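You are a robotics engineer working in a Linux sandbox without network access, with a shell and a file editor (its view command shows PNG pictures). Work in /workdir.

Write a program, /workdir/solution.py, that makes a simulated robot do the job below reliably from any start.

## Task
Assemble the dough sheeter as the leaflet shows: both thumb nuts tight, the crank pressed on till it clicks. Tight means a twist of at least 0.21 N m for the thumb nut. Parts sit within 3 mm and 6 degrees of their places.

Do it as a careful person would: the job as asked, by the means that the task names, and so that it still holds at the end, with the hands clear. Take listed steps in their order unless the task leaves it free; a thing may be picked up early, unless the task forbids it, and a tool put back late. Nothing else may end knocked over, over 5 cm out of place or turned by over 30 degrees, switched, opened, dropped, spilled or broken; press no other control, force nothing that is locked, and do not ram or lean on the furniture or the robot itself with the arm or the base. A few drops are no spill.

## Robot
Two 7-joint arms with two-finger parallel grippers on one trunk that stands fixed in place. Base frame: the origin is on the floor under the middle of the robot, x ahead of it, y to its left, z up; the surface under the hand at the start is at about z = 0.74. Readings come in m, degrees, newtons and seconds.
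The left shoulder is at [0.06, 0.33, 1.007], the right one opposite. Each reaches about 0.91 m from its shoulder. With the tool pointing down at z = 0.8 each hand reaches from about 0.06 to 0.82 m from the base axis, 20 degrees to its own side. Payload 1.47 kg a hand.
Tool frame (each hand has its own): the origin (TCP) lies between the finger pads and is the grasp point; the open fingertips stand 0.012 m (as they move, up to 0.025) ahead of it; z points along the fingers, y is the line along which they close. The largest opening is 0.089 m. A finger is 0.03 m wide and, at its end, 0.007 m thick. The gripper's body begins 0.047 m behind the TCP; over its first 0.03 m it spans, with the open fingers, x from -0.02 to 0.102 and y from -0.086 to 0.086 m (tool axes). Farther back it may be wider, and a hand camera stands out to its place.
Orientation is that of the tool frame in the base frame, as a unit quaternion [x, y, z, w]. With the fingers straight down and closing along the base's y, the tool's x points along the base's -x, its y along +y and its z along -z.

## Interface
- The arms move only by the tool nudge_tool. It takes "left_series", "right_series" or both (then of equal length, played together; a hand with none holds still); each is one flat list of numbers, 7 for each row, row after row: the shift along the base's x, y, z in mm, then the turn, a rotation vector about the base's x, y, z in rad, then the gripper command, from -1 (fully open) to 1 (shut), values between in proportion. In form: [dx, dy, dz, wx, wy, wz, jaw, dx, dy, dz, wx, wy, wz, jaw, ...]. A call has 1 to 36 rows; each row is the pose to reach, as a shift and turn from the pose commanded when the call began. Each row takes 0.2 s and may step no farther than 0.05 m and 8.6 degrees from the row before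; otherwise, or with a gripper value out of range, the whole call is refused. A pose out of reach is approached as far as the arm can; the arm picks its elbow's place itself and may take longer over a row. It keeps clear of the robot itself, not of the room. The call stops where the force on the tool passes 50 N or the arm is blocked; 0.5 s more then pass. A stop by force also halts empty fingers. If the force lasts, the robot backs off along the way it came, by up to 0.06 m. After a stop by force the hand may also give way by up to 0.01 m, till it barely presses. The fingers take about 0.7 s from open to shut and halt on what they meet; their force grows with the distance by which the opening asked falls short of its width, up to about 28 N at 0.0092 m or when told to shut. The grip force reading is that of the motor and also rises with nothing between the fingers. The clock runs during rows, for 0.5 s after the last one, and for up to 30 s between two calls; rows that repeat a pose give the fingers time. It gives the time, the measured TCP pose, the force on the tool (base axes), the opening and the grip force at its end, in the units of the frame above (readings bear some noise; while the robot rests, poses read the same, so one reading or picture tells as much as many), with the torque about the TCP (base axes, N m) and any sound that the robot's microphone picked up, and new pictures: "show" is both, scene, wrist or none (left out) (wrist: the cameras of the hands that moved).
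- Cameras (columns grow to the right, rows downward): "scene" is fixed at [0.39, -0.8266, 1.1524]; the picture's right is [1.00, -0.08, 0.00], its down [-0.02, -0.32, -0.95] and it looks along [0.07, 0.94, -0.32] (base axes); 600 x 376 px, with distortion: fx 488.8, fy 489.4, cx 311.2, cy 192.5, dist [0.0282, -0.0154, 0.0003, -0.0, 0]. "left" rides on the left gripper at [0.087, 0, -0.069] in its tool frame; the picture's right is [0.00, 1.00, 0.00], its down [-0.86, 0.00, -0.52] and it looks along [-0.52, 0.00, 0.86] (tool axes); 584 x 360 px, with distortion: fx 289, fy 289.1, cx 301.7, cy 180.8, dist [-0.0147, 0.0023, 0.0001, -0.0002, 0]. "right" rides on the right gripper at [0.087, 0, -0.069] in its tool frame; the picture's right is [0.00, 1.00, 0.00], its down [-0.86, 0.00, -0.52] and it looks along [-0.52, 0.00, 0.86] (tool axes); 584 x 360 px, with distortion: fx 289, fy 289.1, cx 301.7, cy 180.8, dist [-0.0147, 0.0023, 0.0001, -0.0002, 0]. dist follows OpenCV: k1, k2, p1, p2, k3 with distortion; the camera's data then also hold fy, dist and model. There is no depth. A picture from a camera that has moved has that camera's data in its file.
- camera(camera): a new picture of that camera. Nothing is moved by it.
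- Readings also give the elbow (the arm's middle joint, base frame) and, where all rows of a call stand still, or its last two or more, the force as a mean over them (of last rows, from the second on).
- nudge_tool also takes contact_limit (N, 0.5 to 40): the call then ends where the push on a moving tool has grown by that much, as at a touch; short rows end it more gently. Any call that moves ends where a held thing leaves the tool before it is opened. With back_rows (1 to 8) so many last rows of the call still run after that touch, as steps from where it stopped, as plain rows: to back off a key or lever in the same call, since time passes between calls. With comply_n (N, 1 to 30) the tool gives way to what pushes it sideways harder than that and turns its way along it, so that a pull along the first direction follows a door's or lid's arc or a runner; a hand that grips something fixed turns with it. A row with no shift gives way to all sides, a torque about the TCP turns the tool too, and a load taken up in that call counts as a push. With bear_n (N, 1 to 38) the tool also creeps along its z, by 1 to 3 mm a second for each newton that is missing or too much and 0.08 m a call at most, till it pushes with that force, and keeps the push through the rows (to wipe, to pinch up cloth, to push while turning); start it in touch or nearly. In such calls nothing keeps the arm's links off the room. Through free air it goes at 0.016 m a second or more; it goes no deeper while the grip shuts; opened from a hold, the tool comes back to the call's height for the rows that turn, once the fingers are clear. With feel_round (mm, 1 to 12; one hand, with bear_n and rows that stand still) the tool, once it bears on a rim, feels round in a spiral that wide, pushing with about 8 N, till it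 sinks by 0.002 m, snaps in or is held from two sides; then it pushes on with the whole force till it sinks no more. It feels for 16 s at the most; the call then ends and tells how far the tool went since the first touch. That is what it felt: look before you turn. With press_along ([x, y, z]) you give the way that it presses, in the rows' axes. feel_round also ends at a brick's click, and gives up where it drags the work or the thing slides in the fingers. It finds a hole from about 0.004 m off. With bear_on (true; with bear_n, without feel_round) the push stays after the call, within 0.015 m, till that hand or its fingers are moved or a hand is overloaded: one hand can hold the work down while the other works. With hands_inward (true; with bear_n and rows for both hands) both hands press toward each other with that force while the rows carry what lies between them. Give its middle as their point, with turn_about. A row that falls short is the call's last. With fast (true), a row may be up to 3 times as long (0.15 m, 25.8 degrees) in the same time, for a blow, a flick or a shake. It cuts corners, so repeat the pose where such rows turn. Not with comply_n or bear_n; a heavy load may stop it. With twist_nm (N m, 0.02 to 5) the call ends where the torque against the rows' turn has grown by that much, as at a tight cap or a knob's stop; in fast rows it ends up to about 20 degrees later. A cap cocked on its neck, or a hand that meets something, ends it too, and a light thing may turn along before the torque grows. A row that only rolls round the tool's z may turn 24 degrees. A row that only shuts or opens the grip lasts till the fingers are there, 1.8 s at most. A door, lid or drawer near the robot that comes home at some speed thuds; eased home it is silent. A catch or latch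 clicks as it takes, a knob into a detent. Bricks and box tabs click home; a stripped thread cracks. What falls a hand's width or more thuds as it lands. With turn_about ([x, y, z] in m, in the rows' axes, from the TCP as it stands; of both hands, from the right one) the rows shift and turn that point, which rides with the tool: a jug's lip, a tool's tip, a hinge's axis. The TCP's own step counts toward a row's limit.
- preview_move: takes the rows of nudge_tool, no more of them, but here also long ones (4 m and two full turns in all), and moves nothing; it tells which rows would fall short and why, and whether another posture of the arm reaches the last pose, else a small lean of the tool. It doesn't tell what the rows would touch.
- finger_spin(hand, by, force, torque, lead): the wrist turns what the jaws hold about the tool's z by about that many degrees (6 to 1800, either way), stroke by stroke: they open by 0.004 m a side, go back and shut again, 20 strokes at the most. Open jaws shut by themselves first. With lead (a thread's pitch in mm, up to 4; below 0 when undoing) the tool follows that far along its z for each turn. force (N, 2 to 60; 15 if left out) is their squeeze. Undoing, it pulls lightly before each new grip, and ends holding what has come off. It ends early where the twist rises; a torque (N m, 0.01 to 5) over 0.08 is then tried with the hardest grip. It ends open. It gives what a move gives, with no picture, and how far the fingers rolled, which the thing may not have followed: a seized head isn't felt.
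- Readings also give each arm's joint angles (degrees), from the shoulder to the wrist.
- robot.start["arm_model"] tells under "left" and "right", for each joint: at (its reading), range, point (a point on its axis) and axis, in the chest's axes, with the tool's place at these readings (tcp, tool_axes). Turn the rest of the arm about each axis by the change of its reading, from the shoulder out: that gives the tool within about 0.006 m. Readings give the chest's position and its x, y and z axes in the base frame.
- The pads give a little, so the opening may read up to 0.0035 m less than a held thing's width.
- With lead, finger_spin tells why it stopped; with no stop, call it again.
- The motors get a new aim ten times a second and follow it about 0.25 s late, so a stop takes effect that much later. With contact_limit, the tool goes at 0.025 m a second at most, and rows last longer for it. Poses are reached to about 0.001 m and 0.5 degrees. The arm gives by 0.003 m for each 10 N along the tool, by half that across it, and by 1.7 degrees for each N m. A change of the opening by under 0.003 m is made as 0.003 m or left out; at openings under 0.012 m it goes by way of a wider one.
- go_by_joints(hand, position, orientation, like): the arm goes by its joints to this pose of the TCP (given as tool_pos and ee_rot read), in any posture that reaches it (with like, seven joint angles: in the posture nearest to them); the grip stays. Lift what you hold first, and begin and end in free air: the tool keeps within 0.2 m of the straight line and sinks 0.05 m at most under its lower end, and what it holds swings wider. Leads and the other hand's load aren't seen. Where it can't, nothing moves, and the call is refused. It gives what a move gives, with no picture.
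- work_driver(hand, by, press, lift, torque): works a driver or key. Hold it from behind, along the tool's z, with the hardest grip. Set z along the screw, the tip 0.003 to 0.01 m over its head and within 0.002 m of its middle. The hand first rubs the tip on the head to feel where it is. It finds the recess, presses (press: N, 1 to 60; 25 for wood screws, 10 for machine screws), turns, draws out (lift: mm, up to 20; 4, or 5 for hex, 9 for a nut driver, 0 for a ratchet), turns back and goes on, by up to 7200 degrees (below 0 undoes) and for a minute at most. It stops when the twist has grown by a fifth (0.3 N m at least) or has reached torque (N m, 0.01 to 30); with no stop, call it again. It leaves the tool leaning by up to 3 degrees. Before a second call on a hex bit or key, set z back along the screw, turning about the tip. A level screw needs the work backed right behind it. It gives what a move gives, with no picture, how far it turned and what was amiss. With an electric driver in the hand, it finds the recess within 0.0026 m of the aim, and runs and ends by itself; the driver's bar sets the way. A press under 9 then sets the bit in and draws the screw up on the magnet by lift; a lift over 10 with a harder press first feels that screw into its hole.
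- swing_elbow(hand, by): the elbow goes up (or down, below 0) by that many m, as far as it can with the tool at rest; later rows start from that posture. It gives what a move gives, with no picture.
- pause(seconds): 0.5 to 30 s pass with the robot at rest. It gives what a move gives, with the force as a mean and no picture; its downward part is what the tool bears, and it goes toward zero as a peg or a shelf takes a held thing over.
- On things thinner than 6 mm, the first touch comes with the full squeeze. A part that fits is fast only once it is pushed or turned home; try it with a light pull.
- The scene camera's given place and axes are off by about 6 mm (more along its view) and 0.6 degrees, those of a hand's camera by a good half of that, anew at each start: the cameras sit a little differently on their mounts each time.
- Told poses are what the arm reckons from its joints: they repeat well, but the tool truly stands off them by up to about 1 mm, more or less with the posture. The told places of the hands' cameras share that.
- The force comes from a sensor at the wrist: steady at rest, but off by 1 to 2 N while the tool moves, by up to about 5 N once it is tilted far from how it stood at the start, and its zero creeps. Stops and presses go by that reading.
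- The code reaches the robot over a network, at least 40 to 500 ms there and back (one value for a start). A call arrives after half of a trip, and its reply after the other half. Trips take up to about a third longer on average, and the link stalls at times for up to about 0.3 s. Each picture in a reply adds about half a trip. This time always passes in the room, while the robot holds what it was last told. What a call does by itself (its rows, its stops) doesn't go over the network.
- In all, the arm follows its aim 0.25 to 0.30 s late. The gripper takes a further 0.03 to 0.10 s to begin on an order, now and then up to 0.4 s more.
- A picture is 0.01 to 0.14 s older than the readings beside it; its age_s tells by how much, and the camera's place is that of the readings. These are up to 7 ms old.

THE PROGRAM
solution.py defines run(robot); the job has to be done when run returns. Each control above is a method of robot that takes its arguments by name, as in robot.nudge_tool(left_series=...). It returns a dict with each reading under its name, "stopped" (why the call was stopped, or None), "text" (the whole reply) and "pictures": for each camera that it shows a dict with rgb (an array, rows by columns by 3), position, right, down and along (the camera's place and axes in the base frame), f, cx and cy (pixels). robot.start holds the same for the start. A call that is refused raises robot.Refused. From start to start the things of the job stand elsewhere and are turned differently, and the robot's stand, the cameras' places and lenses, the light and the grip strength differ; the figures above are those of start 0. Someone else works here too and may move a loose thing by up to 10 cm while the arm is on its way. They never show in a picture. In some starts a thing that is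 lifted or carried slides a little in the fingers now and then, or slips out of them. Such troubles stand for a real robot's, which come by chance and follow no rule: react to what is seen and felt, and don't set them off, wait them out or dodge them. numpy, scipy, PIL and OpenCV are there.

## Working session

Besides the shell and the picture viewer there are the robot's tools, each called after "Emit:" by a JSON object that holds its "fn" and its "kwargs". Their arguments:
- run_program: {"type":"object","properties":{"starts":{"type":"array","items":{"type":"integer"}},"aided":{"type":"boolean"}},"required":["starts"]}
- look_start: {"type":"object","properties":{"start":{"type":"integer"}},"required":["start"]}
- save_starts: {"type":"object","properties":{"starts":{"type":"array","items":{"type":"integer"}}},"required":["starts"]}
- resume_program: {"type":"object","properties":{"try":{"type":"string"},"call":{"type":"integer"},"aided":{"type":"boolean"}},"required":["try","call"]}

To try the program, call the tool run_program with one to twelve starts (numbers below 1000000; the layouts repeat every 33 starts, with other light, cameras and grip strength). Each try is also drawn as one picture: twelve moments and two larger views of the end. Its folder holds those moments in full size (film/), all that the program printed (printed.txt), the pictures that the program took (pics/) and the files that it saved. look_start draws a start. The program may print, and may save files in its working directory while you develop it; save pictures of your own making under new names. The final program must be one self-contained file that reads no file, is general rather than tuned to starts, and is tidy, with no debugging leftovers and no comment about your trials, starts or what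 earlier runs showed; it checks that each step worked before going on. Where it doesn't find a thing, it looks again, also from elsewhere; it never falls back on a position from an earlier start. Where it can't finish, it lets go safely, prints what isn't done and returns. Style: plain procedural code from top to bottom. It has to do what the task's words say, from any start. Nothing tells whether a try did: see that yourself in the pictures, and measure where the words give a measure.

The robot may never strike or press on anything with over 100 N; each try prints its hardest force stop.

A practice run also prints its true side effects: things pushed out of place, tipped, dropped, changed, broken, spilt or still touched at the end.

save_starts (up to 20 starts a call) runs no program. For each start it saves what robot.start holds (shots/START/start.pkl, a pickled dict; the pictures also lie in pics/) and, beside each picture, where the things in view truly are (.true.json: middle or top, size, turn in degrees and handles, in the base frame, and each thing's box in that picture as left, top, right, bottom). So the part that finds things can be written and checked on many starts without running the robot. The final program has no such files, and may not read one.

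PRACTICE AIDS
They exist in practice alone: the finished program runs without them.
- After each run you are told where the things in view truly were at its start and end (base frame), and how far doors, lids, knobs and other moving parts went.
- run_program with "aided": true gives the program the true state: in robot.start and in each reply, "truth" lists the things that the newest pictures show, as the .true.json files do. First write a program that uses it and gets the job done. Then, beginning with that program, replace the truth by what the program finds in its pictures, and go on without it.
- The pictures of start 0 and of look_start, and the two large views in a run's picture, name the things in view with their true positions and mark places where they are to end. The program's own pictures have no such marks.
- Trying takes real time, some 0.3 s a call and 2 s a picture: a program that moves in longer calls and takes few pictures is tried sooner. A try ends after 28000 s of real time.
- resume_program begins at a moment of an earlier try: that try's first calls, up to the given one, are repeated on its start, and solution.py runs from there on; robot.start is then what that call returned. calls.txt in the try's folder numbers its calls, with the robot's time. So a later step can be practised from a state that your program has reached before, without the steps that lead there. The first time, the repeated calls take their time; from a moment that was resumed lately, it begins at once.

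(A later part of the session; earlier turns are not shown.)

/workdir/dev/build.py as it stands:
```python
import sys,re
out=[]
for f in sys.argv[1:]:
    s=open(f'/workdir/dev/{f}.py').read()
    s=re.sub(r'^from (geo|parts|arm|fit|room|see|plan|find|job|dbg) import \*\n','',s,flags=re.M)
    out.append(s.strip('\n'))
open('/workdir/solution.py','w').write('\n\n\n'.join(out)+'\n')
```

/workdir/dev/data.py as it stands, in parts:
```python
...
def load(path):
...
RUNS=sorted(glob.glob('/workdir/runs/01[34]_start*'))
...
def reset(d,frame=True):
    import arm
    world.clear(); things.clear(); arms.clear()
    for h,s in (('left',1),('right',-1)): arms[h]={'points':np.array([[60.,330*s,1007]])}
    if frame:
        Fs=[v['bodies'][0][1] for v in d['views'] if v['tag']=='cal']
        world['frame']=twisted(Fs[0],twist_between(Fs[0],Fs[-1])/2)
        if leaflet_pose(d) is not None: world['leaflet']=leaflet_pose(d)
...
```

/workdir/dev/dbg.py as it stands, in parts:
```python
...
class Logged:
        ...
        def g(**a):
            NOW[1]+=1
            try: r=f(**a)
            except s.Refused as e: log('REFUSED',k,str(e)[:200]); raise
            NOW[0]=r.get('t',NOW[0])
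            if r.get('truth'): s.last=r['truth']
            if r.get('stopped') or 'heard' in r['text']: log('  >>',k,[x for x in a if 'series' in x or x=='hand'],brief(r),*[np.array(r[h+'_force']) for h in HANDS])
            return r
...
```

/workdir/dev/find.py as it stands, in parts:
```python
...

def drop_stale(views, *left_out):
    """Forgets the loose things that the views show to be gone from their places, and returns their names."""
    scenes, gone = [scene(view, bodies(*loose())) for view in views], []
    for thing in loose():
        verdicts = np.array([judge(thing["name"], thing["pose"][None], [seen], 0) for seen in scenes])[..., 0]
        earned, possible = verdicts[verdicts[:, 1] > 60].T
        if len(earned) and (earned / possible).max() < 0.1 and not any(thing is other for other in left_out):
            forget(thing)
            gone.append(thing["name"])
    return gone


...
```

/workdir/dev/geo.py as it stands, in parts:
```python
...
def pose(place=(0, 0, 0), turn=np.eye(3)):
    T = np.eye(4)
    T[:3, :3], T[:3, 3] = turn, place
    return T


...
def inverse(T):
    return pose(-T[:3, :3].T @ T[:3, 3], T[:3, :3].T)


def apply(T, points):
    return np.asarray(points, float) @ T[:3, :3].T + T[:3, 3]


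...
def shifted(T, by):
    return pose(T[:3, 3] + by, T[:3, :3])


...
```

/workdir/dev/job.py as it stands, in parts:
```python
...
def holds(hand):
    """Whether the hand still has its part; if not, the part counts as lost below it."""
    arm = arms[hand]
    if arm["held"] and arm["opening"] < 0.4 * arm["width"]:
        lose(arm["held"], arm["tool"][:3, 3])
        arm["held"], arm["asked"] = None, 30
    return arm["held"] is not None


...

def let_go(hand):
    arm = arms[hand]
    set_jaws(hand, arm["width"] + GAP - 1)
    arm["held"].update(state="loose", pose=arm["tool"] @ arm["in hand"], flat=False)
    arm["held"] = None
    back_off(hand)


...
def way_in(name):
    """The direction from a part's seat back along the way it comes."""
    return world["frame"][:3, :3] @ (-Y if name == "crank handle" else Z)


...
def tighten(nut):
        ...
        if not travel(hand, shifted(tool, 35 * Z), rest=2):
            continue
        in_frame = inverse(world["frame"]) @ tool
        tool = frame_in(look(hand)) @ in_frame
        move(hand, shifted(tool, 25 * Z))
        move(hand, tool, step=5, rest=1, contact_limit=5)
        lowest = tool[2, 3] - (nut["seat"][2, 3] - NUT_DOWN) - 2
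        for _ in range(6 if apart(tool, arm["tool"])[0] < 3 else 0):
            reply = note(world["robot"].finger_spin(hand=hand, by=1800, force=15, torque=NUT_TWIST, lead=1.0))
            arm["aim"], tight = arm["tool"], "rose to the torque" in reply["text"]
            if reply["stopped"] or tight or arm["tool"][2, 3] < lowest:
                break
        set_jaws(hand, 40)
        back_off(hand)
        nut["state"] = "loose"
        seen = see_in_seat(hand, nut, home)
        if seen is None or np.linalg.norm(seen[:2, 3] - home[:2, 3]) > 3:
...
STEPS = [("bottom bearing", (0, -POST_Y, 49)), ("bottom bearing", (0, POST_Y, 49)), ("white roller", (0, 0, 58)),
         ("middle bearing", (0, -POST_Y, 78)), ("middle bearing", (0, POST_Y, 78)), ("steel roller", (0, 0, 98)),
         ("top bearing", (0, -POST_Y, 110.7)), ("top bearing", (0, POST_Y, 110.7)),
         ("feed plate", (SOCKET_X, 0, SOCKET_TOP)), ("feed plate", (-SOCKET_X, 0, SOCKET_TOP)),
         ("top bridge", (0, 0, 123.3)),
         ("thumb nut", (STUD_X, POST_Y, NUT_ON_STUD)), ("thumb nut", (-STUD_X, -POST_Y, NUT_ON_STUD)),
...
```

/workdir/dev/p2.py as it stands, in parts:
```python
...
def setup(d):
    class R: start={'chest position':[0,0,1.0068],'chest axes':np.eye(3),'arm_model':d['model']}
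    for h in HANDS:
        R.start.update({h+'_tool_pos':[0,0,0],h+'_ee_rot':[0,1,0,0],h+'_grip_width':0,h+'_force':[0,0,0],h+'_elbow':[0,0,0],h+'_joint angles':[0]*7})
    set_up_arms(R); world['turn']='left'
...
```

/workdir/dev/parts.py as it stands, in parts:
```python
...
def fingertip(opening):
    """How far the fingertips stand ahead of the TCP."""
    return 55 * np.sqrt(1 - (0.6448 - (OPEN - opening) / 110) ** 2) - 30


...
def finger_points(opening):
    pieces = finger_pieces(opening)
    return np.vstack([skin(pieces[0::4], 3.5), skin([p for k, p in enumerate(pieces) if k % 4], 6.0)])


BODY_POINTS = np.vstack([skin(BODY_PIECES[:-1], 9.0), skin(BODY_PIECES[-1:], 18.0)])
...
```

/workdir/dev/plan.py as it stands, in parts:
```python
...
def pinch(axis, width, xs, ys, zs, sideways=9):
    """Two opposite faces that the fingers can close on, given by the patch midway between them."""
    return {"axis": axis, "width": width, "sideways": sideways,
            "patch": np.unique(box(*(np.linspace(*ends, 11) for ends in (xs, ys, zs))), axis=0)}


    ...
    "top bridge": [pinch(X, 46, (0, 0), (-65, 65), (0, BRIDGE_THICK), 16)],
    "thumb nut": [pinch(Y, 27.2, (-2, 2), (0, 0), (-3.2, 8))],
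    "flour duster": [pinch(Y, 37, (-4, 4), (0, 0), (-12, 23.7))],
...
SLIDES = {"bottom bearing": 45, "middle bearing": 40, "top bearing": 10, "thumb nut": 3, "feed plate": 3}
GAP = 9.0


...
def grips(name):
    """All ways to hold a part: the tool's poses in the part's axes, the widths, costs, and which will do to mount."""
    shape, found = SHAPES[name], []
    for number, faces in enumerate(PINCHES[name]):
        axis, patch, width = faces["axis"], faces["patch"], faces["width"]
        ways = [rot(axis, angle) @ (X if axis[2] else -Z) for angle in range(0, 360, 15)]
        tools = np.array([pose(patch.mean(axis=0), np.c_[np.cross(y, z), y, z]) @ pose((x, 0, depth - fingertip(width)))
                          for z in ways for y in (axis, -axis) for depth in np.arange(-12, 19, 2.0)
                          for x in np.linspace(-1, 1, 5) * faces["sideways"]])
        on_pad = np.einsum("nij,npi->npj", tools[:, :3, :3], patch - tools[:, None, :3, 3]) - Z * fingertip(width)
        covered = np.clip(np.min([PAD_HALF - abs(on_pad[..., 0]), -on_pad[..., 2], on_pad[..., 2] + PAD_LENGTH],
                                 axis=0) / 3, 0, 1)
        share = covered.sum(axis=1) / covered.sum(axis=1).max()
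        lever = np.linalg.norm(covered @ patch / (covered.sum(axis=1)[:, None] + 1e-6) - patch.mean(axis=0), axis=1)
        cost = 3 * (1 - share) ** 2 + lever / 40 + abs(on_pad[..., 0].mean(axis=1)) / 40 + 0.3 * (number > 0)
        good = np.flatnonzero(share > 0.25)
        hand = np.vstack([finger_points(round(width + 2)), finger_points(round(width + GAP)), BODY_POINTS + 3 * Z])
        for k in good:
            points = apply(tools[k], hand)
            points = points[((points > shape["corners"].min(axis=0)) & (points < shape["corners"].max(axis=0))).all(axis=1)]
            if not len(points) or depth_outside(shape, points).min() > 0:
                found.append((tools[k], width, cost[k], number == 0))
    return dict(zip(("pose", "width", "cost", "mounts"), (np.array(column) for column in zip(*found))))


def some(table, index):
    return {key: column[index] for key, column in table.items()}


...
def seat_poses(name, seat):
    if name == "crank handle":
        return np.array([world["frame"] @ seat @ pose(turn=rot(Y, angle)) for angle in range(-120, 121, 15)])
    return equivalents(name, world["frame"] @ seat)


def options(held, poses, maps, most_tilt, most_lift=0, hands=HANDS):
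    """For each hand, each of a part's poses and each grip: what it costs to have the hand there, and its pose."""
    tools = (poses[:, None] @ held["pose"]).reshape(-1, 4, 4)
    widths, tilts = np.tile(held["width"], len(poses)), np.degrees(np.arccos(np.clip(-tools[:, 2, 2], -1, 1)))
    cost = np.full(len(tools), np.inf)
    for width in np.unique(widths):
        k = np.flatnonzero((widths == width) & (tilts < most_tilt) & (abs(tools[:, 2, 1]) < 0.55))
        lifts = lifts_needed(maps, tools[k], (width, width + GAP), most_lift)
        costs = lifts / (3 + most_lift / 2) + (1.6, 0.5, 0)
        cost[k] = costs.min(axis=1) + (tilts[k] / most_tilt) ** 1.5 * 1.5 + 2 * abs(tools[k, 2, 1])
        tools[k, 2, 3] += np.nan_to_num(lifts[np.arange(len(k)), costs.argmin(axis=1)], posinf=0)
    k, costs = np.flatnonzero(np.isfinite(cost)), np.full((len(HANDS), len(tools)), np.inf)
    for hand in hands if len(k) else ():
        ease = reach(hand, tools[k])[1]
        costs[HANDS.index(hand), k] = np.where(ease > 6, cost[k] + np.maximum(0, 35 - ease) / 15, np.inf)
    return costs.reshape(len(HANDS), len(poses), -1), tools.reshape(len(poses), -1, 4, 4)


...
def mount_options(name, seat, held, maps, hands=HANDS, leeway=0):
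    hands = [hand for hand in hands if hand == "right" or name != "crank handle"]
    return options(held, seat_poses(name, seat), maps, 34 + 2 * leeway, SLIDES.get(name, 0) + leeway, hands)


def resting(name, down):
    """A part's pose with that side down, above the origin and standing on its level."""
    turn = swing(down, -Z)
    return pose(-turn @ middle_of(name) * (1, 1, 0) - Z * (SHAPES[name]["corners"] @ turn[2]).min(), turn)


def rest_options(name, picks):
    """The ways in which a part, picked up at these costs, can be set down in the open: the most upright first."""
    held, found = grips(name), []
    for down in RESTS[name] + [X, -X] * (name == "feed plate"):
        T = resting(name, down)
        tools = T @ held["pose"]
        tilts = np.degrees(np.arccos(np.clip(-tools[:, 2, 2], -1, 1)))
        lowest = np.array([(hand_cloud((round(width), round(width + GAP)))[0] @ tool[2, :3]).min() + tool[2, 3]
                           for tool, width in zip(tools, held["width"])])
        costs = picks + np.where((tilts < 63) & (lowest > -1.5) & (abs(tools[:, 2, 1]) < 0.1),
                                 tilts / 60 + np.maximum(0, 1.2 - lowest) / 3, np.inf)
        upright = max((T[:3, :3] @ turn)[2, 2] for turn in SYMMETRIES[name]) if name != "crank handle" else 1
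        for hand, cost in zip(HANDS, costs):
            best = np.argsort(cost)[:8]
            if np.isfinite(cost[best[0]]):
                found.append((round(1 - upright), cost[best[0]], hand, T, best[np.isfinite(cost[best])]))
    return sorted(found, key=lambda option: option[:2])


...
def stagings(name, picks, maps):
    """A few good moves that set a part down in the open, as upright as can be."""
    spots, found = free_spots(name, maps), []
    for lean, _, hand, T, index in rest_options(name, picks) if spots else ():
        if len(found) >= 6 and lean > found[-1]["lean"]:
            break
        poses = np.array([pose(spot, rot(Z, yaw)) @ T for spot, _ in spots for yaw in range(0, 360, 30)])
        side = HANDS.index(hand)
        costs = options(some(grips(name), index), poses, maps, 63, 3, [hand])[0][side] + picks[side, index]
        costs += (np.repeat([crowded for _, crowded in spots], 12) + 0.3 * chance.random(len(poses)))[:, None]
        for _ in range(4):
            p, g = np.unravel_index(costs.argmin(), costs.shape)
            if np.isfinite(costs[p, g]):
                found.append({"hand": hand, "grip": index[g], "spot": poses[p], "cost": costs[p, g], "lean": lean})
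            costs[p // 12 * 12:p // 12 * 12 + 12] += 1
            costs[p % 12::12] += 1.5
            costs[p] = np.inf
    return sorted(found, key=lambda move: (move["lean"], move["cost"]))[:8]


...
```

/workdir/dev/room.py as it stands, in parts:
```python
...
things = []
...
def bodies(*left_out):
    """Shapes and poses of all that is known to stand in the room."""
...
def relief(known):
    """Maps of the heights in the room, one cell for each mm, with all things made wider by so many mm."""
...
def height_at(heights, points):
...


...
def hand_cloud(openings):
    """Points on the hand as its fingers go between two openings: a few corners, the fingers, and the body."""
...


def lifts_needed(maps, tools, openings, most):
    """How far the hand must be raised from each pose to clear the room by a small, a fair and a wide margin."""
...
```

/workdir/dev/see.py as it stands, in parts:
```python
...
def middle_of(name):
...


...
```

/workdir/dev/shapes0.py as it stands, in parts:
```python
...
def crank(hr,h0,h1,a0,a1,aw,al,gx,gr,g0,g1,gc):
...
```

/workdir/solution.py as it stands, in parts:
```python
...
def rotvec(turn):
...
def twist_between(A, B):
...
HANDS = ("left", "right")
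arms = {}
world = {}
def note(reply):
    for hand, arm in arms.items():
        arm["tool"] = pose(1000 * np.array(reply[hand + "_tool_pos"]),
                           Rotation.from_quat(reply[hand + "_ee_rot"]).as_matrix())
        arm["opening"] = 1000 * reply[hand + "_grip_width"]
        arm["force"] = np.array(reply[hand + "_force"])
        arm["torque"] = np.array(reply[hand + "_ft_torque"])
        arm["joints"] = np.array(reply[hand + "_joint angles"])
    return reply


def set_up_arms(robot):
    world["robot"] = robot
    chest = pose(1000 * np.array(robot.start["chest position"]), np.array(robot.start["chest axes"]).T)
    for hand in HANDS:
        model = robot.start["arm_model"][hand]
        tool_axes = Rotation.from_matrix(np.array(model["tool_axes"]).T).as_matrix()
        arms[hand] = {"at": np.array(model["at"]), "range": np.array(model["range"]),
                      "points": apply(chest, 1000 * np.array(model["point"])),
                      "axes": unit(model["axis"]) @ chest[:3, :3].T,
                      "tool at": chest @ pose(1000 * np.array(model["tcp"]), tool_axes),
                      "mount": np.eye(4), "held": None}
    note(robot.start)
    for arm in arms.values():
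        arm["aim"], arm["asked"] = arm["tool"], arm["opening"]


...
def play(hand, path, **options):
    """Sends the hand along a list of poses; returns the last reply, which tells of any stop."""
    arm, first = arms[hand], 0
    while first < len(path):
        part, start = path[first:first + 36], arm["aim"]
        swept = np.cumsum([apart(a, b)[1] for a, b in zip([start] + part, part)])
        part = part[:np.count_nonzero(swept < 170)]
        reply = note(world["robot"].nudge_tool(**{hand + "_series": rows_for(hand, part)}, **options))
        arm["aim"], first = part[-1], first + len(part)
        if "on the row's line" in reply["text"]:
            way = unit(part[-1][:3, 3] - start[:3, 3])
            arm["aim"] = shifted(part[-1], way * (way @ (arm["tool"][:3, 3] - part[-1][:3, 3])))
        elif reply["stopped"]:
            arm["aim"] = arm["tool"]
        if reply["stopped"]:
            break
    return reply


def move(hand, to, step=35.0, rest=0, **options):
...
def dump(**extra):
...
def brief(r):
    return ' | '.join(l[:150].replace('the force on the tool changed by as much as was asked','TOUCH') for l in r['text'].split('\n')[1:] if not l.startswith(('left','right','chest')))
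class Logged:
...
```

```bash
cd /workdir/dev && cat > p3.py <<'EOF'
from p2 import *
r=[r for r in RUNS if r[-2:]=='43'][0]
d=load(r); reset(d); setup(d)
for name,place in STEPS[:-2]:
    things.append(dict(name=name,state='mounted',seat=pose(place) if name!='thumb nut' else pose((*place[:2],140))))
maps=relief(bodies()); name='crank handle'; g=grips(name); g=some(g,g['mounts'])
P=seat_poses(name,pose((0,-104.5,98)))
tools=(P[:,None]@g['pose']).reshape(-1,4,4); tilt=np.degrees(np.arccos(np.clip(-tools[:,2,2],-1,1)))
k=np.flatnonzero(tilt<34); L=lifts_needed(maps,tools[k],(10,19),60)[:,0]
seen=set()
for i in np.argsort(L):
    p,gi=divmod(k[i],len(g['cost'])); tip=apply(g['pose'][gi],Z*fingertip(10)); t=tools[k[i]]
    key=(p,tuple(t[:3,0].round(1)),round(tip[0]))
    if key in seen or g['cost'][gi]>1.5: continue
    seen.add(key)
    pts=apply(t,hand_cloud((10,19))[1]); hr=pts[:,2]-height_at(maps[1],pts); j=hr.argmin()
    print(-120+15*p,tip.round(),t[:3,0].round(1),g['cost'][gi].round(1),L[i].round(1),(pts[j]-world['frame'][:3,3]).round(),apply(inverse(t),pts[j]).round())
    if len(seen)>25: break
name='thumb nut'; g=grips(name)
T0=resting(name,Z); T1=resting(name,X)
def low(T):
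    tools=T@g['pose']; return np.degrees(np.arccos(np.clip(-tools[:,2,2],-1,1))),np.array([(hand_cloud((27,36))[0]@t[2,:3]).min()+t[2,3] for t in tools])
(a0,l0),(a1,l1)=low(T0),low(T1)
k=np.flatnonzero((a0<63)&(a1<63)&(l0>0.5))
for i in k[np.argsort(-l1[k])][:10]: print(a0[i].round(),l0[i].round(1),a1[i].round(),l1[i].round(1),g['cost'][i].round(1),apply(g['pose'][i],Z*fingertip(27)).round(),g['pose'][i][:3,0].round(1))
EOF
python3 p3.py
```

```text
120 [ -0. -17. -28.] [-1.  -0.   0.3] 1.4 13.6 [-12. -99. 119.] [-9. 22. 15.]
-120 [  0. -17. -28.] [-1.  -0.  -0.3] 1.4 13.6 [ 13. -99. 119.] [ 9. 22. 15.]
-120 [  0. -17. -28.] [1.  0.  0.3] 1.4 13.6 [ 13. -99. 119.] [ -9. -22.  15.]
120 [  2. -17. -27.] [-1.  -0.   0.3] 1.0 15.5 [-13. -99. 117.] [-9. 22. 15.]
-120 [ -2. -17. -27.] [1.  0.  0.3] 1.0 15.5 [ 13. -99. 117.] [ -9. -22.  15.]
-120 [ -2. -17. -27.] [-1.  -0.  -0.3] 1.0 15.5 [ 13. -99. 117.] [ 9. 22. 15.]
-120 [  0. -17. -28.] [-0.9 -0.  -0.5] 1.5 16.2 [ 12. -99. 116.] [ 9. 22. 15.]
-120 [  0. -17. -28.] [0.9 0.  0.5] 1.5 16.2 [ 12. -99. 116.] [ -9. -22.  15.]
120 [  4. -17. -26.] [-1.  -0.   0.3] 0.6 17.4 [-13. -99. 115.] [-9. 22. 15.]
-120 [ -4. -17. -26.] [-1.  -0.  -0.3] 0.6 17.4 [ 14. -99. 115.] [ 9. 22. 15.]
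-120 [ -4. -17. -26.] [1.  0.  0.3] 0.6 17.4 [ 14. -99. 115.] [ -9. -22.  15.]
120 [ -0. -17. -28.] [ 1.   0.  -0.3] 1.4 17.5 [-21. -99. 132.] [ -3. -22.   5.]
-105 [  0. -17. -28.] [ 1.  0. -0.] 1.4 17.5 [ 18. -99. 115.] [ -9. -22.  15.]
-105 [  0. -17. -28.] [-1. -0.  0.] 1.4 17.5 [ 18. -99. 115.] [ 9. 22. 15.]
120 [ -0. -17. -27.] [ 0.9  0.  -0.5] 1.5 17.6 [-22. -99. 132.] [ -9. -22.   7.]
-120 [ -2. -17. -29.] [-0.9 -0.  -0.5] 1.0 17.9 [ 13. -99. 115.] [ 9. 22. 15.]
-120 [ -2. -17. -29.] [0.9 0.  0.5] 1.0 17.9 [ 13. -99. 115.] [ -9. -22.  15.]
120 [  6. -17. -26.] [-1.  -0.   0.3] 0.3 19.4 [-14. -99. 113.] [-9. 22. 15.]
-120 [ -6. -17. -26.] [-1.  -0.  -0.3] 0.3 19.4 [ 14. -99. 113.] [ 9. 22. 15.]
-120 [ -6. -17. -26.] [1.  0.  0.3] 0.3 19.4 [ 14. -99. 113.] [ -9. -22.  15.]
120 [  2. -17. -27.] [ 1.   0.  -0.3] 1.0 19.4 [-22. -99. 130.] [ -3. -22.   5.]
-105 [ -2. -17. -26.] [-1. -0.  0.] 1.0 19.5 [ 17. -99. 113.] [ 9. 23. 15.]
-105 [ -2. -17. -27.] [ 1.  0. -0.] 1.0 19.5 [ 18. -99. 113.] [ -9. -22.  15.]
-120 [ -4. -17. -29.] [0.9 0.  0.5] 0.6 19.7 [ 14. -99. 113.] [ -9. -22.  15.]
-120 [ -4. -17. -29.] [-0.9 -0.  -0.5] 0.6 19.7 [ 14. -99. 113.] [ 9. 22. 15.]
-105 [  0. -17. -28.] [1.  0.  0.3] 1.5 19.9 [ 16. -99. 113.] [ -9. -22.  15.]
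45.0 1.0 45.0 -3.8 1.7 [ 6.  0. -4.] [-0.7  0.   0.7]
45.0 1.0 45.0 -3.8 1.7 [ 6.  0. -4.] [ 0.7  0.  -0.7]
30.0 2.3 60.0 -7.7 1.6 [ 8.  0. -2.] [-0.9  0.   0.5]
30.0 0.6 60.0 -8.7 0.9 [ 9.  0. -0.] [-0.9  0.   0.5]
30.0 2.3 60.0 -36.3 1.6 [ 8.  0. -2.] [ 0.9  0.  -0.5]
30.0 0.6 60.0 -37.3 0.9 [ 9.  0. -0.] [ 0.9  0.  -0.5]
```

```bash
cd /workdir/dev && python3 - <<'EOF'
s=open('plan.py').read()
s=s.replace('''pinch(Y, 27.2, (-2, 2), (0, 0), (-3.2, 8))''','''pinch(Y, 27.2, (-1, 1), (0, 0), (-3.2, 8), 13)''')
s=s.replace('''for x in np.linspace(-1, 1, 5) * faces["sideways"]])''','''for x in np.linspace(-1, 1, 7 if name == "thumb nut" else 5) * faces["sideways"]])''')
s=s.replace('''hand = np.vstack([finger_points(round(width + 2)), finger_points(round(width + GAP)), BODY_POINTS + 3 * Z])''','''hand = np.vstack([finger_points(round(width + 2)), finger_points(round(width + GAP)), BODY_POINTS]) + 2 * Z''')
s=s.replace('''    hands = [hand for hand in hands if hand == "right" or name != "crank handle"]
    return options(held, seat_poses(name, seat), maps, 34 + 2 * leeway, SLIDES.get(name, 0) + leeway, hands)
''','''    if name == "crank handle":
        hands, seat = set(hands) & {"right"}, shifted(seat, -SIDESTEP * Y)
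    return options(held, seat_poses(name, seat), maps, 34 + 2 * leeway, SLIDES.get(name, 0) + leeway, hands)
''')
s=s.replace("GAP = 9.0\n","# How much wider than a part the fingers open, and how far they step away from the bridge as they leave the crank.\nGAP, SIDESTEP = 9.0, 3.0\n")
s=s.replace("costs = lifts / (3 + most_lift / 2) + (1.6, 0.5, 0)","costs = lifts / (3 + most_lift / 1.5) + (1.3, 0.3, 0)")
s=s.replace("(tilts[k] / most_tilt) ** 1.5 * 1.5","1.8 * tilts[k] / most_tilt")
s=s.replace("(lowest > -1.5)","(lowest > -3.5)").replace("maps, 63, 3, [hand])","maps, 63, 5, [hand])")
open('plan.py','w').write(s)
EOF
sed -i 's/np.arccos(-\([a-z]*\)\[2,2\])/np.arccos(min(1,-\1[2,2]))/g' p2.py
python3 p3.py | tail -10; python3 p2.py 40 43
```

```text
60.0 3.4 30.0 -0.7 2.1 [ 7.  0. -9.] [ 0.5  0.  -0.9]
60.0 2.4 30.0 -2.5 1.0 [ 8.  0. -8.] [ 0.5  0.  -0.9]
45.0 0.8 45.0 -3.6 1.7 [ 6.  0. -4.] [ 0.7  0.  -0.7]
45.0 0.8 45.0 -3.6 1.7 [ 6.  0. -4.] [-0.7  0.   0.7]
60.0 1.4 30.0 -4.2 0.9 [10.  0. -7.] [ 0.5  0.  -0.9]
45.0 3.8 45.0 -6.6 1.8 [ 9.  0. -7.] [ 0.7  0.  -0.7]
45.0 3.8 45.0 -6.6 1.8 [ 9.  0. -7.] [-0.7  0.   0.7]
30.0 2.2 60.0 -7.4 1.5 [ 8.  0. -2.] [-0.9  0.   0.5]
45.0 2.4 45.0 -8.0 1.0 [11.  0. -5.] [ 0.7  0.  -0.7]
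45.0 2.4 45.0 -8.0 1.0 [11.  0. -5.] [-0.7  0.   0.7]
== 40 [425 130]
  bottom bearing at[124   9   8] up1.0: [2.6s] l c1.6 w23 gc0.6 tip[ 0  0 -6] tilt0 => lift38 tilt0 x[ 1 -0  0]
  bottom bearing at[-194  148    2] up0.9: [1.6s] r c7.9 w34 gc0.8 tip[ 0  1 -4] tilt19 -> spot[ -10 -230] up1 tilt15
       [0.4s] l c2.4 w23 gc0.6 tip[ 0  0 -6] tilt0 => lift38 tilt0 x[ 1 -0  0]
  white roller at[ 19 281  26] up1.0: [1.9s] l c1.2 w36 gc0.1 tip[0 0 8] tilt0 => lift0 tilt0 x[-0  1 -0]
  middle bearing at[-44 194  20] up1.0: [4.5s] l c2.3 w23 gc0.2 tip[  0   0 -10] tilt0 => lift13 tilt0 x[ 1 -0  0]
  middle bearing at[-79 301  19] up-1.0: [2.8s] l c3.4 w23 gc0.6 tip[12  0  9] tilt15 => lift1 tilt15 x[ 1   0  -0.3]
  steel roller at[ 89 271  26] up1.0: [2.8s] l c0.1 w36 gc0.1 tip[0 0 8] tilt0 => lift0 tilt0 x[ 0 -1  0]
  top bearing at[-137  142   11] up1.0: [2.5s] r c4.0 w23 gc1.5 tip[-9  0 -4] tilt0 => lift9 tilt0 x[-1 -0 -0]
  top bearing at[-167  400   11] up1.0: [0.7s] l c3.7 w23 gc0.9 tip[-1  0 -4] tilt15 => lift1 tilt15 x[ 1   0  -0.3]
  feed plate at[-143 -435    6] up1.0: [1.1s] l c3.2 w4 gc1.4 tip[ 0 58 13] tilt15 => lift0 tilt15 x[ 1  -0  -0.3]
  feed plate at[  -8 -438   12] up0.9: [0.2s] r c2.8 w4 gc0.6 tip[ 0 58  7] tilt20 => lift0 tilt0 x[-1 -0 -0]
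  top bridge at[  93 -300   18] up1.0: [1.3s] l c-0.2 w46 gc0.1 tip[ 0  0 -4] tilt0 => lift0 tilt0 x[-0 -1  0]
  thumb nut at[-176   -5    7] up1.0: [5.8s] r c0.3 w27 gc0.2 tip[ 4  0 -4] tilt1 => lift0 tilt0 x[ 0.3  1  -0 ]
  thumb nut at[-119  359    8] up1.0: [5.9s] l c2.2 w27 gc0.2 tip[-6  0 -2] tilt15 => lift0 tilt15 x[ 0.8 -0.5 -0.3]
  crank handle at[-123 -185   11] up0.0: [2.3s] r c2.3 w10 gc0.3 tip[ -6 -17 -26] tilt15 => lift0 tilt0 x[1 0 0]
  flour duster at[179 -75   6] up0.0: [9.2s] r c9.1 w37 gc0.2 tip[10  0  8] tilt15 -> spot[-140 -200] up0 tilt15
       [4.3s] l c4.4 w37 gc0.3 tip[-2  0 -7] tilt60 => lift0 tilt30 x[ 0.8 -0.4 -0.5]
== 43 [475  30]
  bottom bearing at[-111  238    8] up1.0: [2.7s] l c3.5 w23 gc0.6 tip[ 0  0 -6] tilt0 => lift38 tilt0 x[-1  0 -0]
  bottom bearing at[-178  343    7] up1.0: [0.4s] l c7.2 w23 gc1.8 tip[-4  0  2] tilt30 => lift34 tilt30 x[ 0.9 -0  -0.5]
  white roller at[ 20 280  26] up0.9: [1.8s] l c0.3 w36 gc0.1 tip[0 0 8] tilt0 => lift0 tilt0 x[-0  1  0]
  middle bearing at[-179  284   18] up-1.0: [4.2s] l c4.3 w23 gc0.3 tip[-4  0  7] tilt30 => lift1 tilt30 x[ 0.9 -0  -0.5]
  middle bearing at[-173  415   20] up-1.0: [2.7s] l c3.4 w23 gc0.3 tip[2 0 8] tilt15 => lift14 tilt15 x[ 1   0  -0.3]
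  steel roller at[ 90 269  27] up1.0: [2.9s] l c-0.3 w36 gc0.1 tip[ 0  0 -8] tilt0 => lift0 tilt0 x[-0  1  0]
  top bearing at[-38 153  13] up1.0: [2.2s] r c1.8 w23 gc1.1 tip[-4  0 -4] tilt0 => lift0 tilt0 x[ 1 -0  0]
  top bearing at[-29 441  -0] up-0.0: [6.0s] l c26.6 w34 gc0.6 tip[ 0 10  2] tilt0 -> spot[ 60 280] up0 tilt0
       [6.5s] l c9.4 w34 gc1.7 tip[ 0 -1  2] tilt30 -> spot[-100  220] up1 tilt60
       [0.7s] r c2.2 w23 gc0.8 tip[ 0  0 -6] tilt0 => lift11 tilt0 x[-1 -0 -0]
  feed plate at[   0 -340   18] up1.0: [1.2s] r c1.0 w4 gc0.6 tip[ 0 58  7] tilt0 => lift0 tilt0 x[ 1 -0  0]
  feed plate at[-132 -381   17] up1.0: [0.2s] r c2.2 w4 gc0.6 tip[ 0 58  7] tilt7 => lift0 tilt0 x[-1 -0 -0]
  top bridge at[  94 -300   17] up1.0: [1.3s] r c0.1 w46 gc0.1 tip[ 0  0 -4] tilt0 => lift0 tilt0 x[0 1 0]
  thumb nut at[-165   32    8] up1.0: [6.4s] r c0.3 w27 gc0.0 tip[-0  0 -6] tilt0 => lift0 tilt0 x[ 0.7 -0.7 -0 ]
  thumb nut at[-224   88   -4] up-1.0: [7.6s] r c11.7 w27 gc1.0 tip[ 8  0 -8] tilt60 -> spot[ 50 280] up0 tilt30
       [4.2s] l c4.1 w27 gc0.2 tip[ 4  0 -9] tilt60 => lift0 tilt30 x[-0.8 -0.2 -0.5]
  crank handle at[-123 -185    9] up-0.0: [2.3s] r c3.0 w10 gc0.6 tip[ -4 -17 -26] tilt15 => lift-0 tilt0 x[1 0 0]
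  flour duster at[  24 -197   28] up1.0: [6.1s] l c-0.3 w37 gc0.1 tip[ -0   0 -12] tilt0 => lift0 tilt0 x[ 0.7 -0.7 -0 ]
```

```bash
cd /workdir && ls runs/016_start43/pics | head; du -sh runs/014_start40 runs; df -h /workdir | tail -1; cat runs/016_start43/pics/$(ls runs/016_start43/pics | grep json | head -4 | tail -1); free -g
```

```text
000_left.json
000_left.png
000_right.json
000_right.png
000_scene.json
000_scene.png
009_left.json
009_left.png
015_right.json
015_right.png
22M	runs/014_start40
692M	runs
/dev/vda        252G  2.4G   79G   3% /
{"position": [0.4289, 0.2289, 1.2298], "right": [-0.0006, -1.0, 0.0015], "down": [-0.9658, 0.0, -0.2593], "along": [0.2593, -0.0016, -0.9658], "f": 289.0, "cx": 301.7, "cy": 180.8, "fy": 289.1, "dist": [-0.0147, 0.0023, 0.0001, -0.0002, 0], "model": "radial", "age_s": 0.027}               total        used        free      shared  buff/cache   available
Mem:               3           0           3           0           0           3
Swap:              0           0           0
```

```bash
cd /workdir/dev && mkdir -p old2 && cp dbg.py old2/ && cat > dbg.py <<'EOF'
import pickle, time, traceback
RECORDS=[]; T0=time.time(); NOW=[0,0]; DEPTH=[0]; TRUTH=[]
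np.set_printoptions(suppress=True,linewidth=200)
def fmt(x):
    if isinstance(x,np.ndarray):
        if x.shape==(4,4):
            T=inverse(world['frame'])@x if 'frame' in world and x[2,3]>500 else x
            return f"<{' '.join(f'{v:.1f}' for v in T[:3,3])}|{' '.join(f'{v:.0f}' for v in np.degrees(rotvec(T[:3,:3])))}>"
        return '['+' '.join(f'{v:.1f}' for v in x.ravel()[:8])+']'
    if isinstance(x,(float,np.floating)): return f'{x:.2f}'
    if isinstance(x,dict):
        if 'image' in x: return f"view{x.get('call')}"
        if 'grip' in x: return f"({x['hand']} c{x['cost']:.1f} {fmt(x['grip'])} tool{fmt(x['pose']@x['grip']['pose'])} spot={fmt(x['spot'])})"
        if 'width' in x: return f"grip(w{x['width']:.0f} c{x['cost']:.1f} tip{fmt(apply(x['pose'],Z*fingertip(x['width'])))} z{fmt(x['pose'][:3,2])})"
        if 'name' in x: return f"{x['name']}{fmt(x['pose'])}s{x.get('share',0):.2f}"
        return '{}'
    if isinstance(x,(list,tuple)): return '('+', '.join(fmt(v) for v in x)+')'
    return str(x)
def log(*a):
    with open('log.txt','a') as f: print(f'{NOW[1]:4d} {NOW[0]:4.0f}'+' '*DEPTH[0],*[fmt(x) for x in a],file=f)
def tw(A,B): t=twist_between(A,B); return np.r_[t[:3],np.degrees(t[3:])]
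def brief(r):
    return ' | '.join(l[:170].replace('the force on the tool changed by as much as was asked','TOUCH') for l in r['text'].split('\n')[1:] if not l.startswith(('left','right','chest')))
class Logged:
    def __init__(s,robot): s.r=robot; s.start=robot.start; s.Refused=robot.Refused
    def __getattr__(s,k):
        f=getattr(s.r,k)
        def g(**a):
            NOW[1]+=1
            try: r=f(**a)
            except s.Refused as e: log('REFUSED',k,str(e)[:200]); raise
            NOW[0]=r.get('t',NOW[0])
            if r.get('truth'): TRUTH[:]=r['truth']
            if r.get('stopped') or 'heard' in r['text'] or k=='finger_spin':
                hs=[h for h in HANDS if h+'_series' in a or a.get('hand')==h]
                b=brief(r); b='TOUCH' if b.endswith('TOUCH') and 'heard' not in b else b
                log('>>',k if k!='nudge_tool' else '',b,*[x for h in hs for x in (h,'at',1000*np.array(r[h+'_tool_pos'])-world.get('frame',np.eye(4))[:3,3],'F',np.array(r[h+'_force']),'w',1000*r[h+'_grip_width'])])
            return r
        return g
def meta(v): return {k:v[k] for k in ('K','eye','tool','opening','hand','call')}
def truth_gap(name,T):
    c=apply(T,middle_of(name)); ts=[t for t in TRUTH if t['name']==name]
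    if not ts or name=='frame': return ''
    t=min(ts,key=lambda t:np.linalg.norm(1000*np.array(t['centre'])-c))
    return f"err{fmt(c-1000*np.array(t['centre']))}t{t['tilt']}"
def trace(name,pre=False,when=None):
    f=globals()[name]
    def g(*a,**k):
        if pre: log(name+':',*a); DEPTH[0]+=1
        try: r=f(*a,**k)
        finally: DEPTH[0]-=pre
        if pre: log('='+name,r)
        elif when is None or when(r): log(name,*a,'->',r)
        return r
    globals()[name]=g
def instrument():
    G=globals(); old={k:G[k] for k in ('look','refind','search','set_jaws','run')}
    def look(h): v=old['look'](h); v['call']=NOW[1]; return v
    def refind(name,T,scenes,*a):
        r=old['refind'](name,T,scenes,*a); log('refind',name,[s['call'] for s in scenes],tw(T,r[0]),r[1],truth_gap(name,r[0]))
        RECORDS.append(dict(kind='refind',name=name,start=T,pose=r[0],share=r[1],args=a,views=[meta(s) for s in scenes],known=[(b[0]['name'],b[1]) for b in scenes[0]['known']],frame=world.get('frame'))); return r
    def search(name,seed,scenes,thorough=False):
        r=old['search'](name,seed,scenes,thorough)
        if thorough: log('search',r,r['flat'],truth_gap(name,r['pose']))
        if scenes: RECORDS.append(dict(kind='search',name=name,seed=seed,pose=r['pose'],share=r['share'],thorough=thorough,views=[meta(s) for s in scenes],known=[(b[0]['name'],b[1]) for b in scenes[0]['known']],frame=world.get('frame')))
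        return r
    def set_jaws(h,w): r=old['set_jaws'](h,w); log('jaws',h,w,'->',arms[h]['opening'],'F',arms[h]['force']); return r
    def run(robot):
        try: old['run'](Logged(robot))
        except BaseException: log(traceback.format_exc()); raise
        finally:
            log('END real',time.time()-T0,'cpu',time.process_time())
            pickle.dump(dict(records=RECORDS,things=things,world={k:v for k,v in world.items() if k!='robot'},model=robot.start['arm_model']),open('records.pkl','wb'))
    G.update(look=look,refind=refind,search=search,set_jaws=set_jaws,run=run)
    for n in 'survey install inspect hunt pick_up set_down put_in finish tighten move_aside push_crank_home press_crank'.split(): trace(n,True)
    for n in 'plan line_up choose_goal see_in_seat straighten lose'.split(): trace(n)
    trace('travel',when=lambda r:not r); trace('look_at',when=lambda r:r is None); trace('drop_stale',when=bool)
    f=G['find']
    def find(views,names,*a): r=f(views,names,*a); log('find',len(names),'->',r); return r
    G['find']=find
instrument()
EOF
cat > mk.sh <<'EOF'
#!/bin/bash
cd /workdir/dev && python3 build.py geo parts arm fit room see plan find job "$@" && python3 -c "
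import runpy; runpy.run_path('/workdir/solution.py')" && wc -l /workdir/solution.py
EOF
chmod +x mk.sh
python3 - <<'EOF'
s=open('job.py').read()
s=s.replace('''    arm = arms[hand]
    set_jaws(hand, arm["width"] + GAP - 1)
    arm["held"].update(state="loose", pose=arm["tool"] @ arm["in hand"], flat=False)
    arm["held"] = None
''','''    arm = arms[hand]
    arm["held"].update(state="loose", pose=arm["tool"] @ arm["in hand"], flat=False)
    arm["held"] = None
    set_jaws(hand, max(13, arm["width"] + GAP - 1))
    move(hand, shifted(arm["aim"], sidestep))
''').replace("def let_go(hand):","def let_go(hand, sidestep=0 * X):").replace('''        let_go(hand)
    if name == "crank handle":''','''        let_go(hand, way_in(name) * SIDESTEP * (name == "crank handle"))
    if name == "crank handle":''')
open('job.py','w').write(s)
EOF
./mk.sh dbg
```

```text
2011 /workdir/solution.py
```

Emit:
{"fn": "run_program", "kwargs": {"starts": [66,67], "aided": true}}

```text
start 66: the program ran to its end; ended at 467 s after 263 calls; force stops 0; side effects: none; picture: runs/017_start66/film.png
truly, at the start (base frame, m): bottom bearing middle [0.298, 0.392, 0.761], turned -161.0 degrees; bottom bearing middle [0.295, 0.235, 0.761], turned 139.0 degrees; middle bearing middle [0.28, 0.297, 0.772], turned -145.0 degrees; middle bearing middle [0.229, 0.395, 0.76], turned 164.0 degrees; top bearing middle [0.376, 0.273, 0.765], turned -20.0 degrees; top bearing middle [0.447, 0.526, 0.751], turned 122.0 degrees; white roller middle [0.444, 0.36, 0.779], turned 0.0 degrees; steel roller middle [0.514, 0.349, 0.779], turned 0.0 degrees; feed plate middle [0.425, -0.26, 0.772], turned -90.0 degrees; feed plate middle [0.32, -0.26, 0.772], turned -90.0 degrees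; top bridge middle [0.518, -0.22, 0.77], turned -90.0 degrees; flour duster middle [0.267, 0.01, 0.78], turned -123.0 degrees; thumb nut middle [0.452, -0.083, 0.76], turned -100.0 degrees; thumb nut middle [0.233, 0.106, 0.751], turned 111.0 degrees; crank handle middle [0.303, -0.105, 0.763], turned 0.0 degrees; sheeter frame middle [0.425, 0.08, 0.825], turned -90.0 degrees
truly, at the end (base frame, m): bottom bearing middle [0.424, -0.006, 0.819], turned -91.0 degrees; bottom bearing middle [0.425, -0.006, 0.801], turned -90.0 degrees; middle bearing middle [0.28, 0.297, 0.772], turned -145.0 degrees; middle bearing middle [0.229, 0.395, 0.76], turned 164.0 degrees; top bearing middle [0.376, 0.273, 0.765], turned -20.0 degrees; steel roller middle [0.514, 0.349, 0.779], turned 0.0 degrees; feed plate middle [0.425, -0.26, 0.772], turned -90.0 degrees; feed plate middle [0.32, -0.26, 0.772], turned -90.0 degrees; top bridge middle [0.518, -0.22, 0.77], turned -90.0 degrees; flour duster middle [0.267, 0.01, 0.78], turned -123.0 degrees; thumb nut middle [0.452, -0.083, 0.76], turned -100.0 degrees; thumb nut middle [0.233, 0.106, 0.751], turned 111.0 degrees; crank handle middle [0.303, -0.105, 0.763], turned 0.0 degrees
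Not done: bottom bearing, bottom bearing, white roller, middle bearing, middle bearing, steel roller, top bearing, top bearing, feed plate, feed plate, top bridge, thumb nut, thumb nut, crank handle, flour duster

start 67: the program ran to its end; ended at 3722 s after 1879 calls; force stops 0; side effects: none; picture: runs/017_start67/film.png
truly, at the start (base frame, m): bottom bearing middle [0.287, 0.181, 0.761], turned 3.0 degrees; bottom bearing middle [0.291, 0.43, 0.761], turned 139.0 degrees; middle bearing middle [0.224, 0.297, 0.757], turned -83.0 degrees; middle bearing middle [0.405, 0.176, 0.772], turned -103.0 degrees; top bearing middle [0.574, 0.255, 0.753], turned 176.0 degrees; top bearing middle [0.253, 0.346, 0.765], turned 0.0 degrees; white roller middle [0.444, 0.31, 0.779], turned 0.0 degrees; steel roller middle [0.514, 0.299, 0.779], turned 0.0 degrees; feed plate middle [0.419, -0.375, 0.771], turned 89.0 degrees; feed plate middle [0.32, -0.31, 0.772], turned -90.0 degrees; top bridge middle [0.518, -0.27, 0.77], turned -90.0 degrees; flour duster middle [0.273, -0.014, 0.78], turned 61.0 degrees; thumb nut middle [0.338, 0.236, 0.76], turned -106.0 degrees; thumb nut middle [0.308, 0.058, 0.76], turned -143.0 degrees; crank handle middle [0.303, -0.155, 0.763], turned 0.0 degrees; sheeter frame middle [0.425, 0.03, 0.825], turned -90.0 degrees
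truly, at the end (base frame, m): bottom bearing middle [0.426, -0.049, 0.801], turned -88.0 degrees; bottom bearing middle [0.426, 0.121, 0.801], turned 90.0 degrees; middle bearing middle [0.426, 0.122, 0.83], turned -90.0 degrees; middle bearing middle [0.426, -0.049, 0.83], turned 90.0 degrees; top bearing middle [0.426, -0.049, 0.863], turned 90.0 degrees; white roller middle [0.426, 0.036, 0.81], turned 0.0 degrees; steel roller middle [0.426, 0.025, 0.85], turned 180.0 degrees; feed plate middle [0.366, 0.037, 0.826], turned -90.0 degrees; feed plate middle [0.485, 0.037, 0.826], turned -90.0 degrees; top bridge middle [0.416, 0.062, 0.886], turned -94.0 degrees; flour duster middle [0.287, 0.246, 0.78], turned -112.0 degrees; thumb nut middle [0.446, 0.121, 0.892], turned 75.0 degrees; thumb nut middle [0.405, -0.049, 0.892], turned 165.0 degrees; crank handle middle [0.424, -0.106, 0.823], turned -178.0 degrees
Not done: crank handle, flour duster
```

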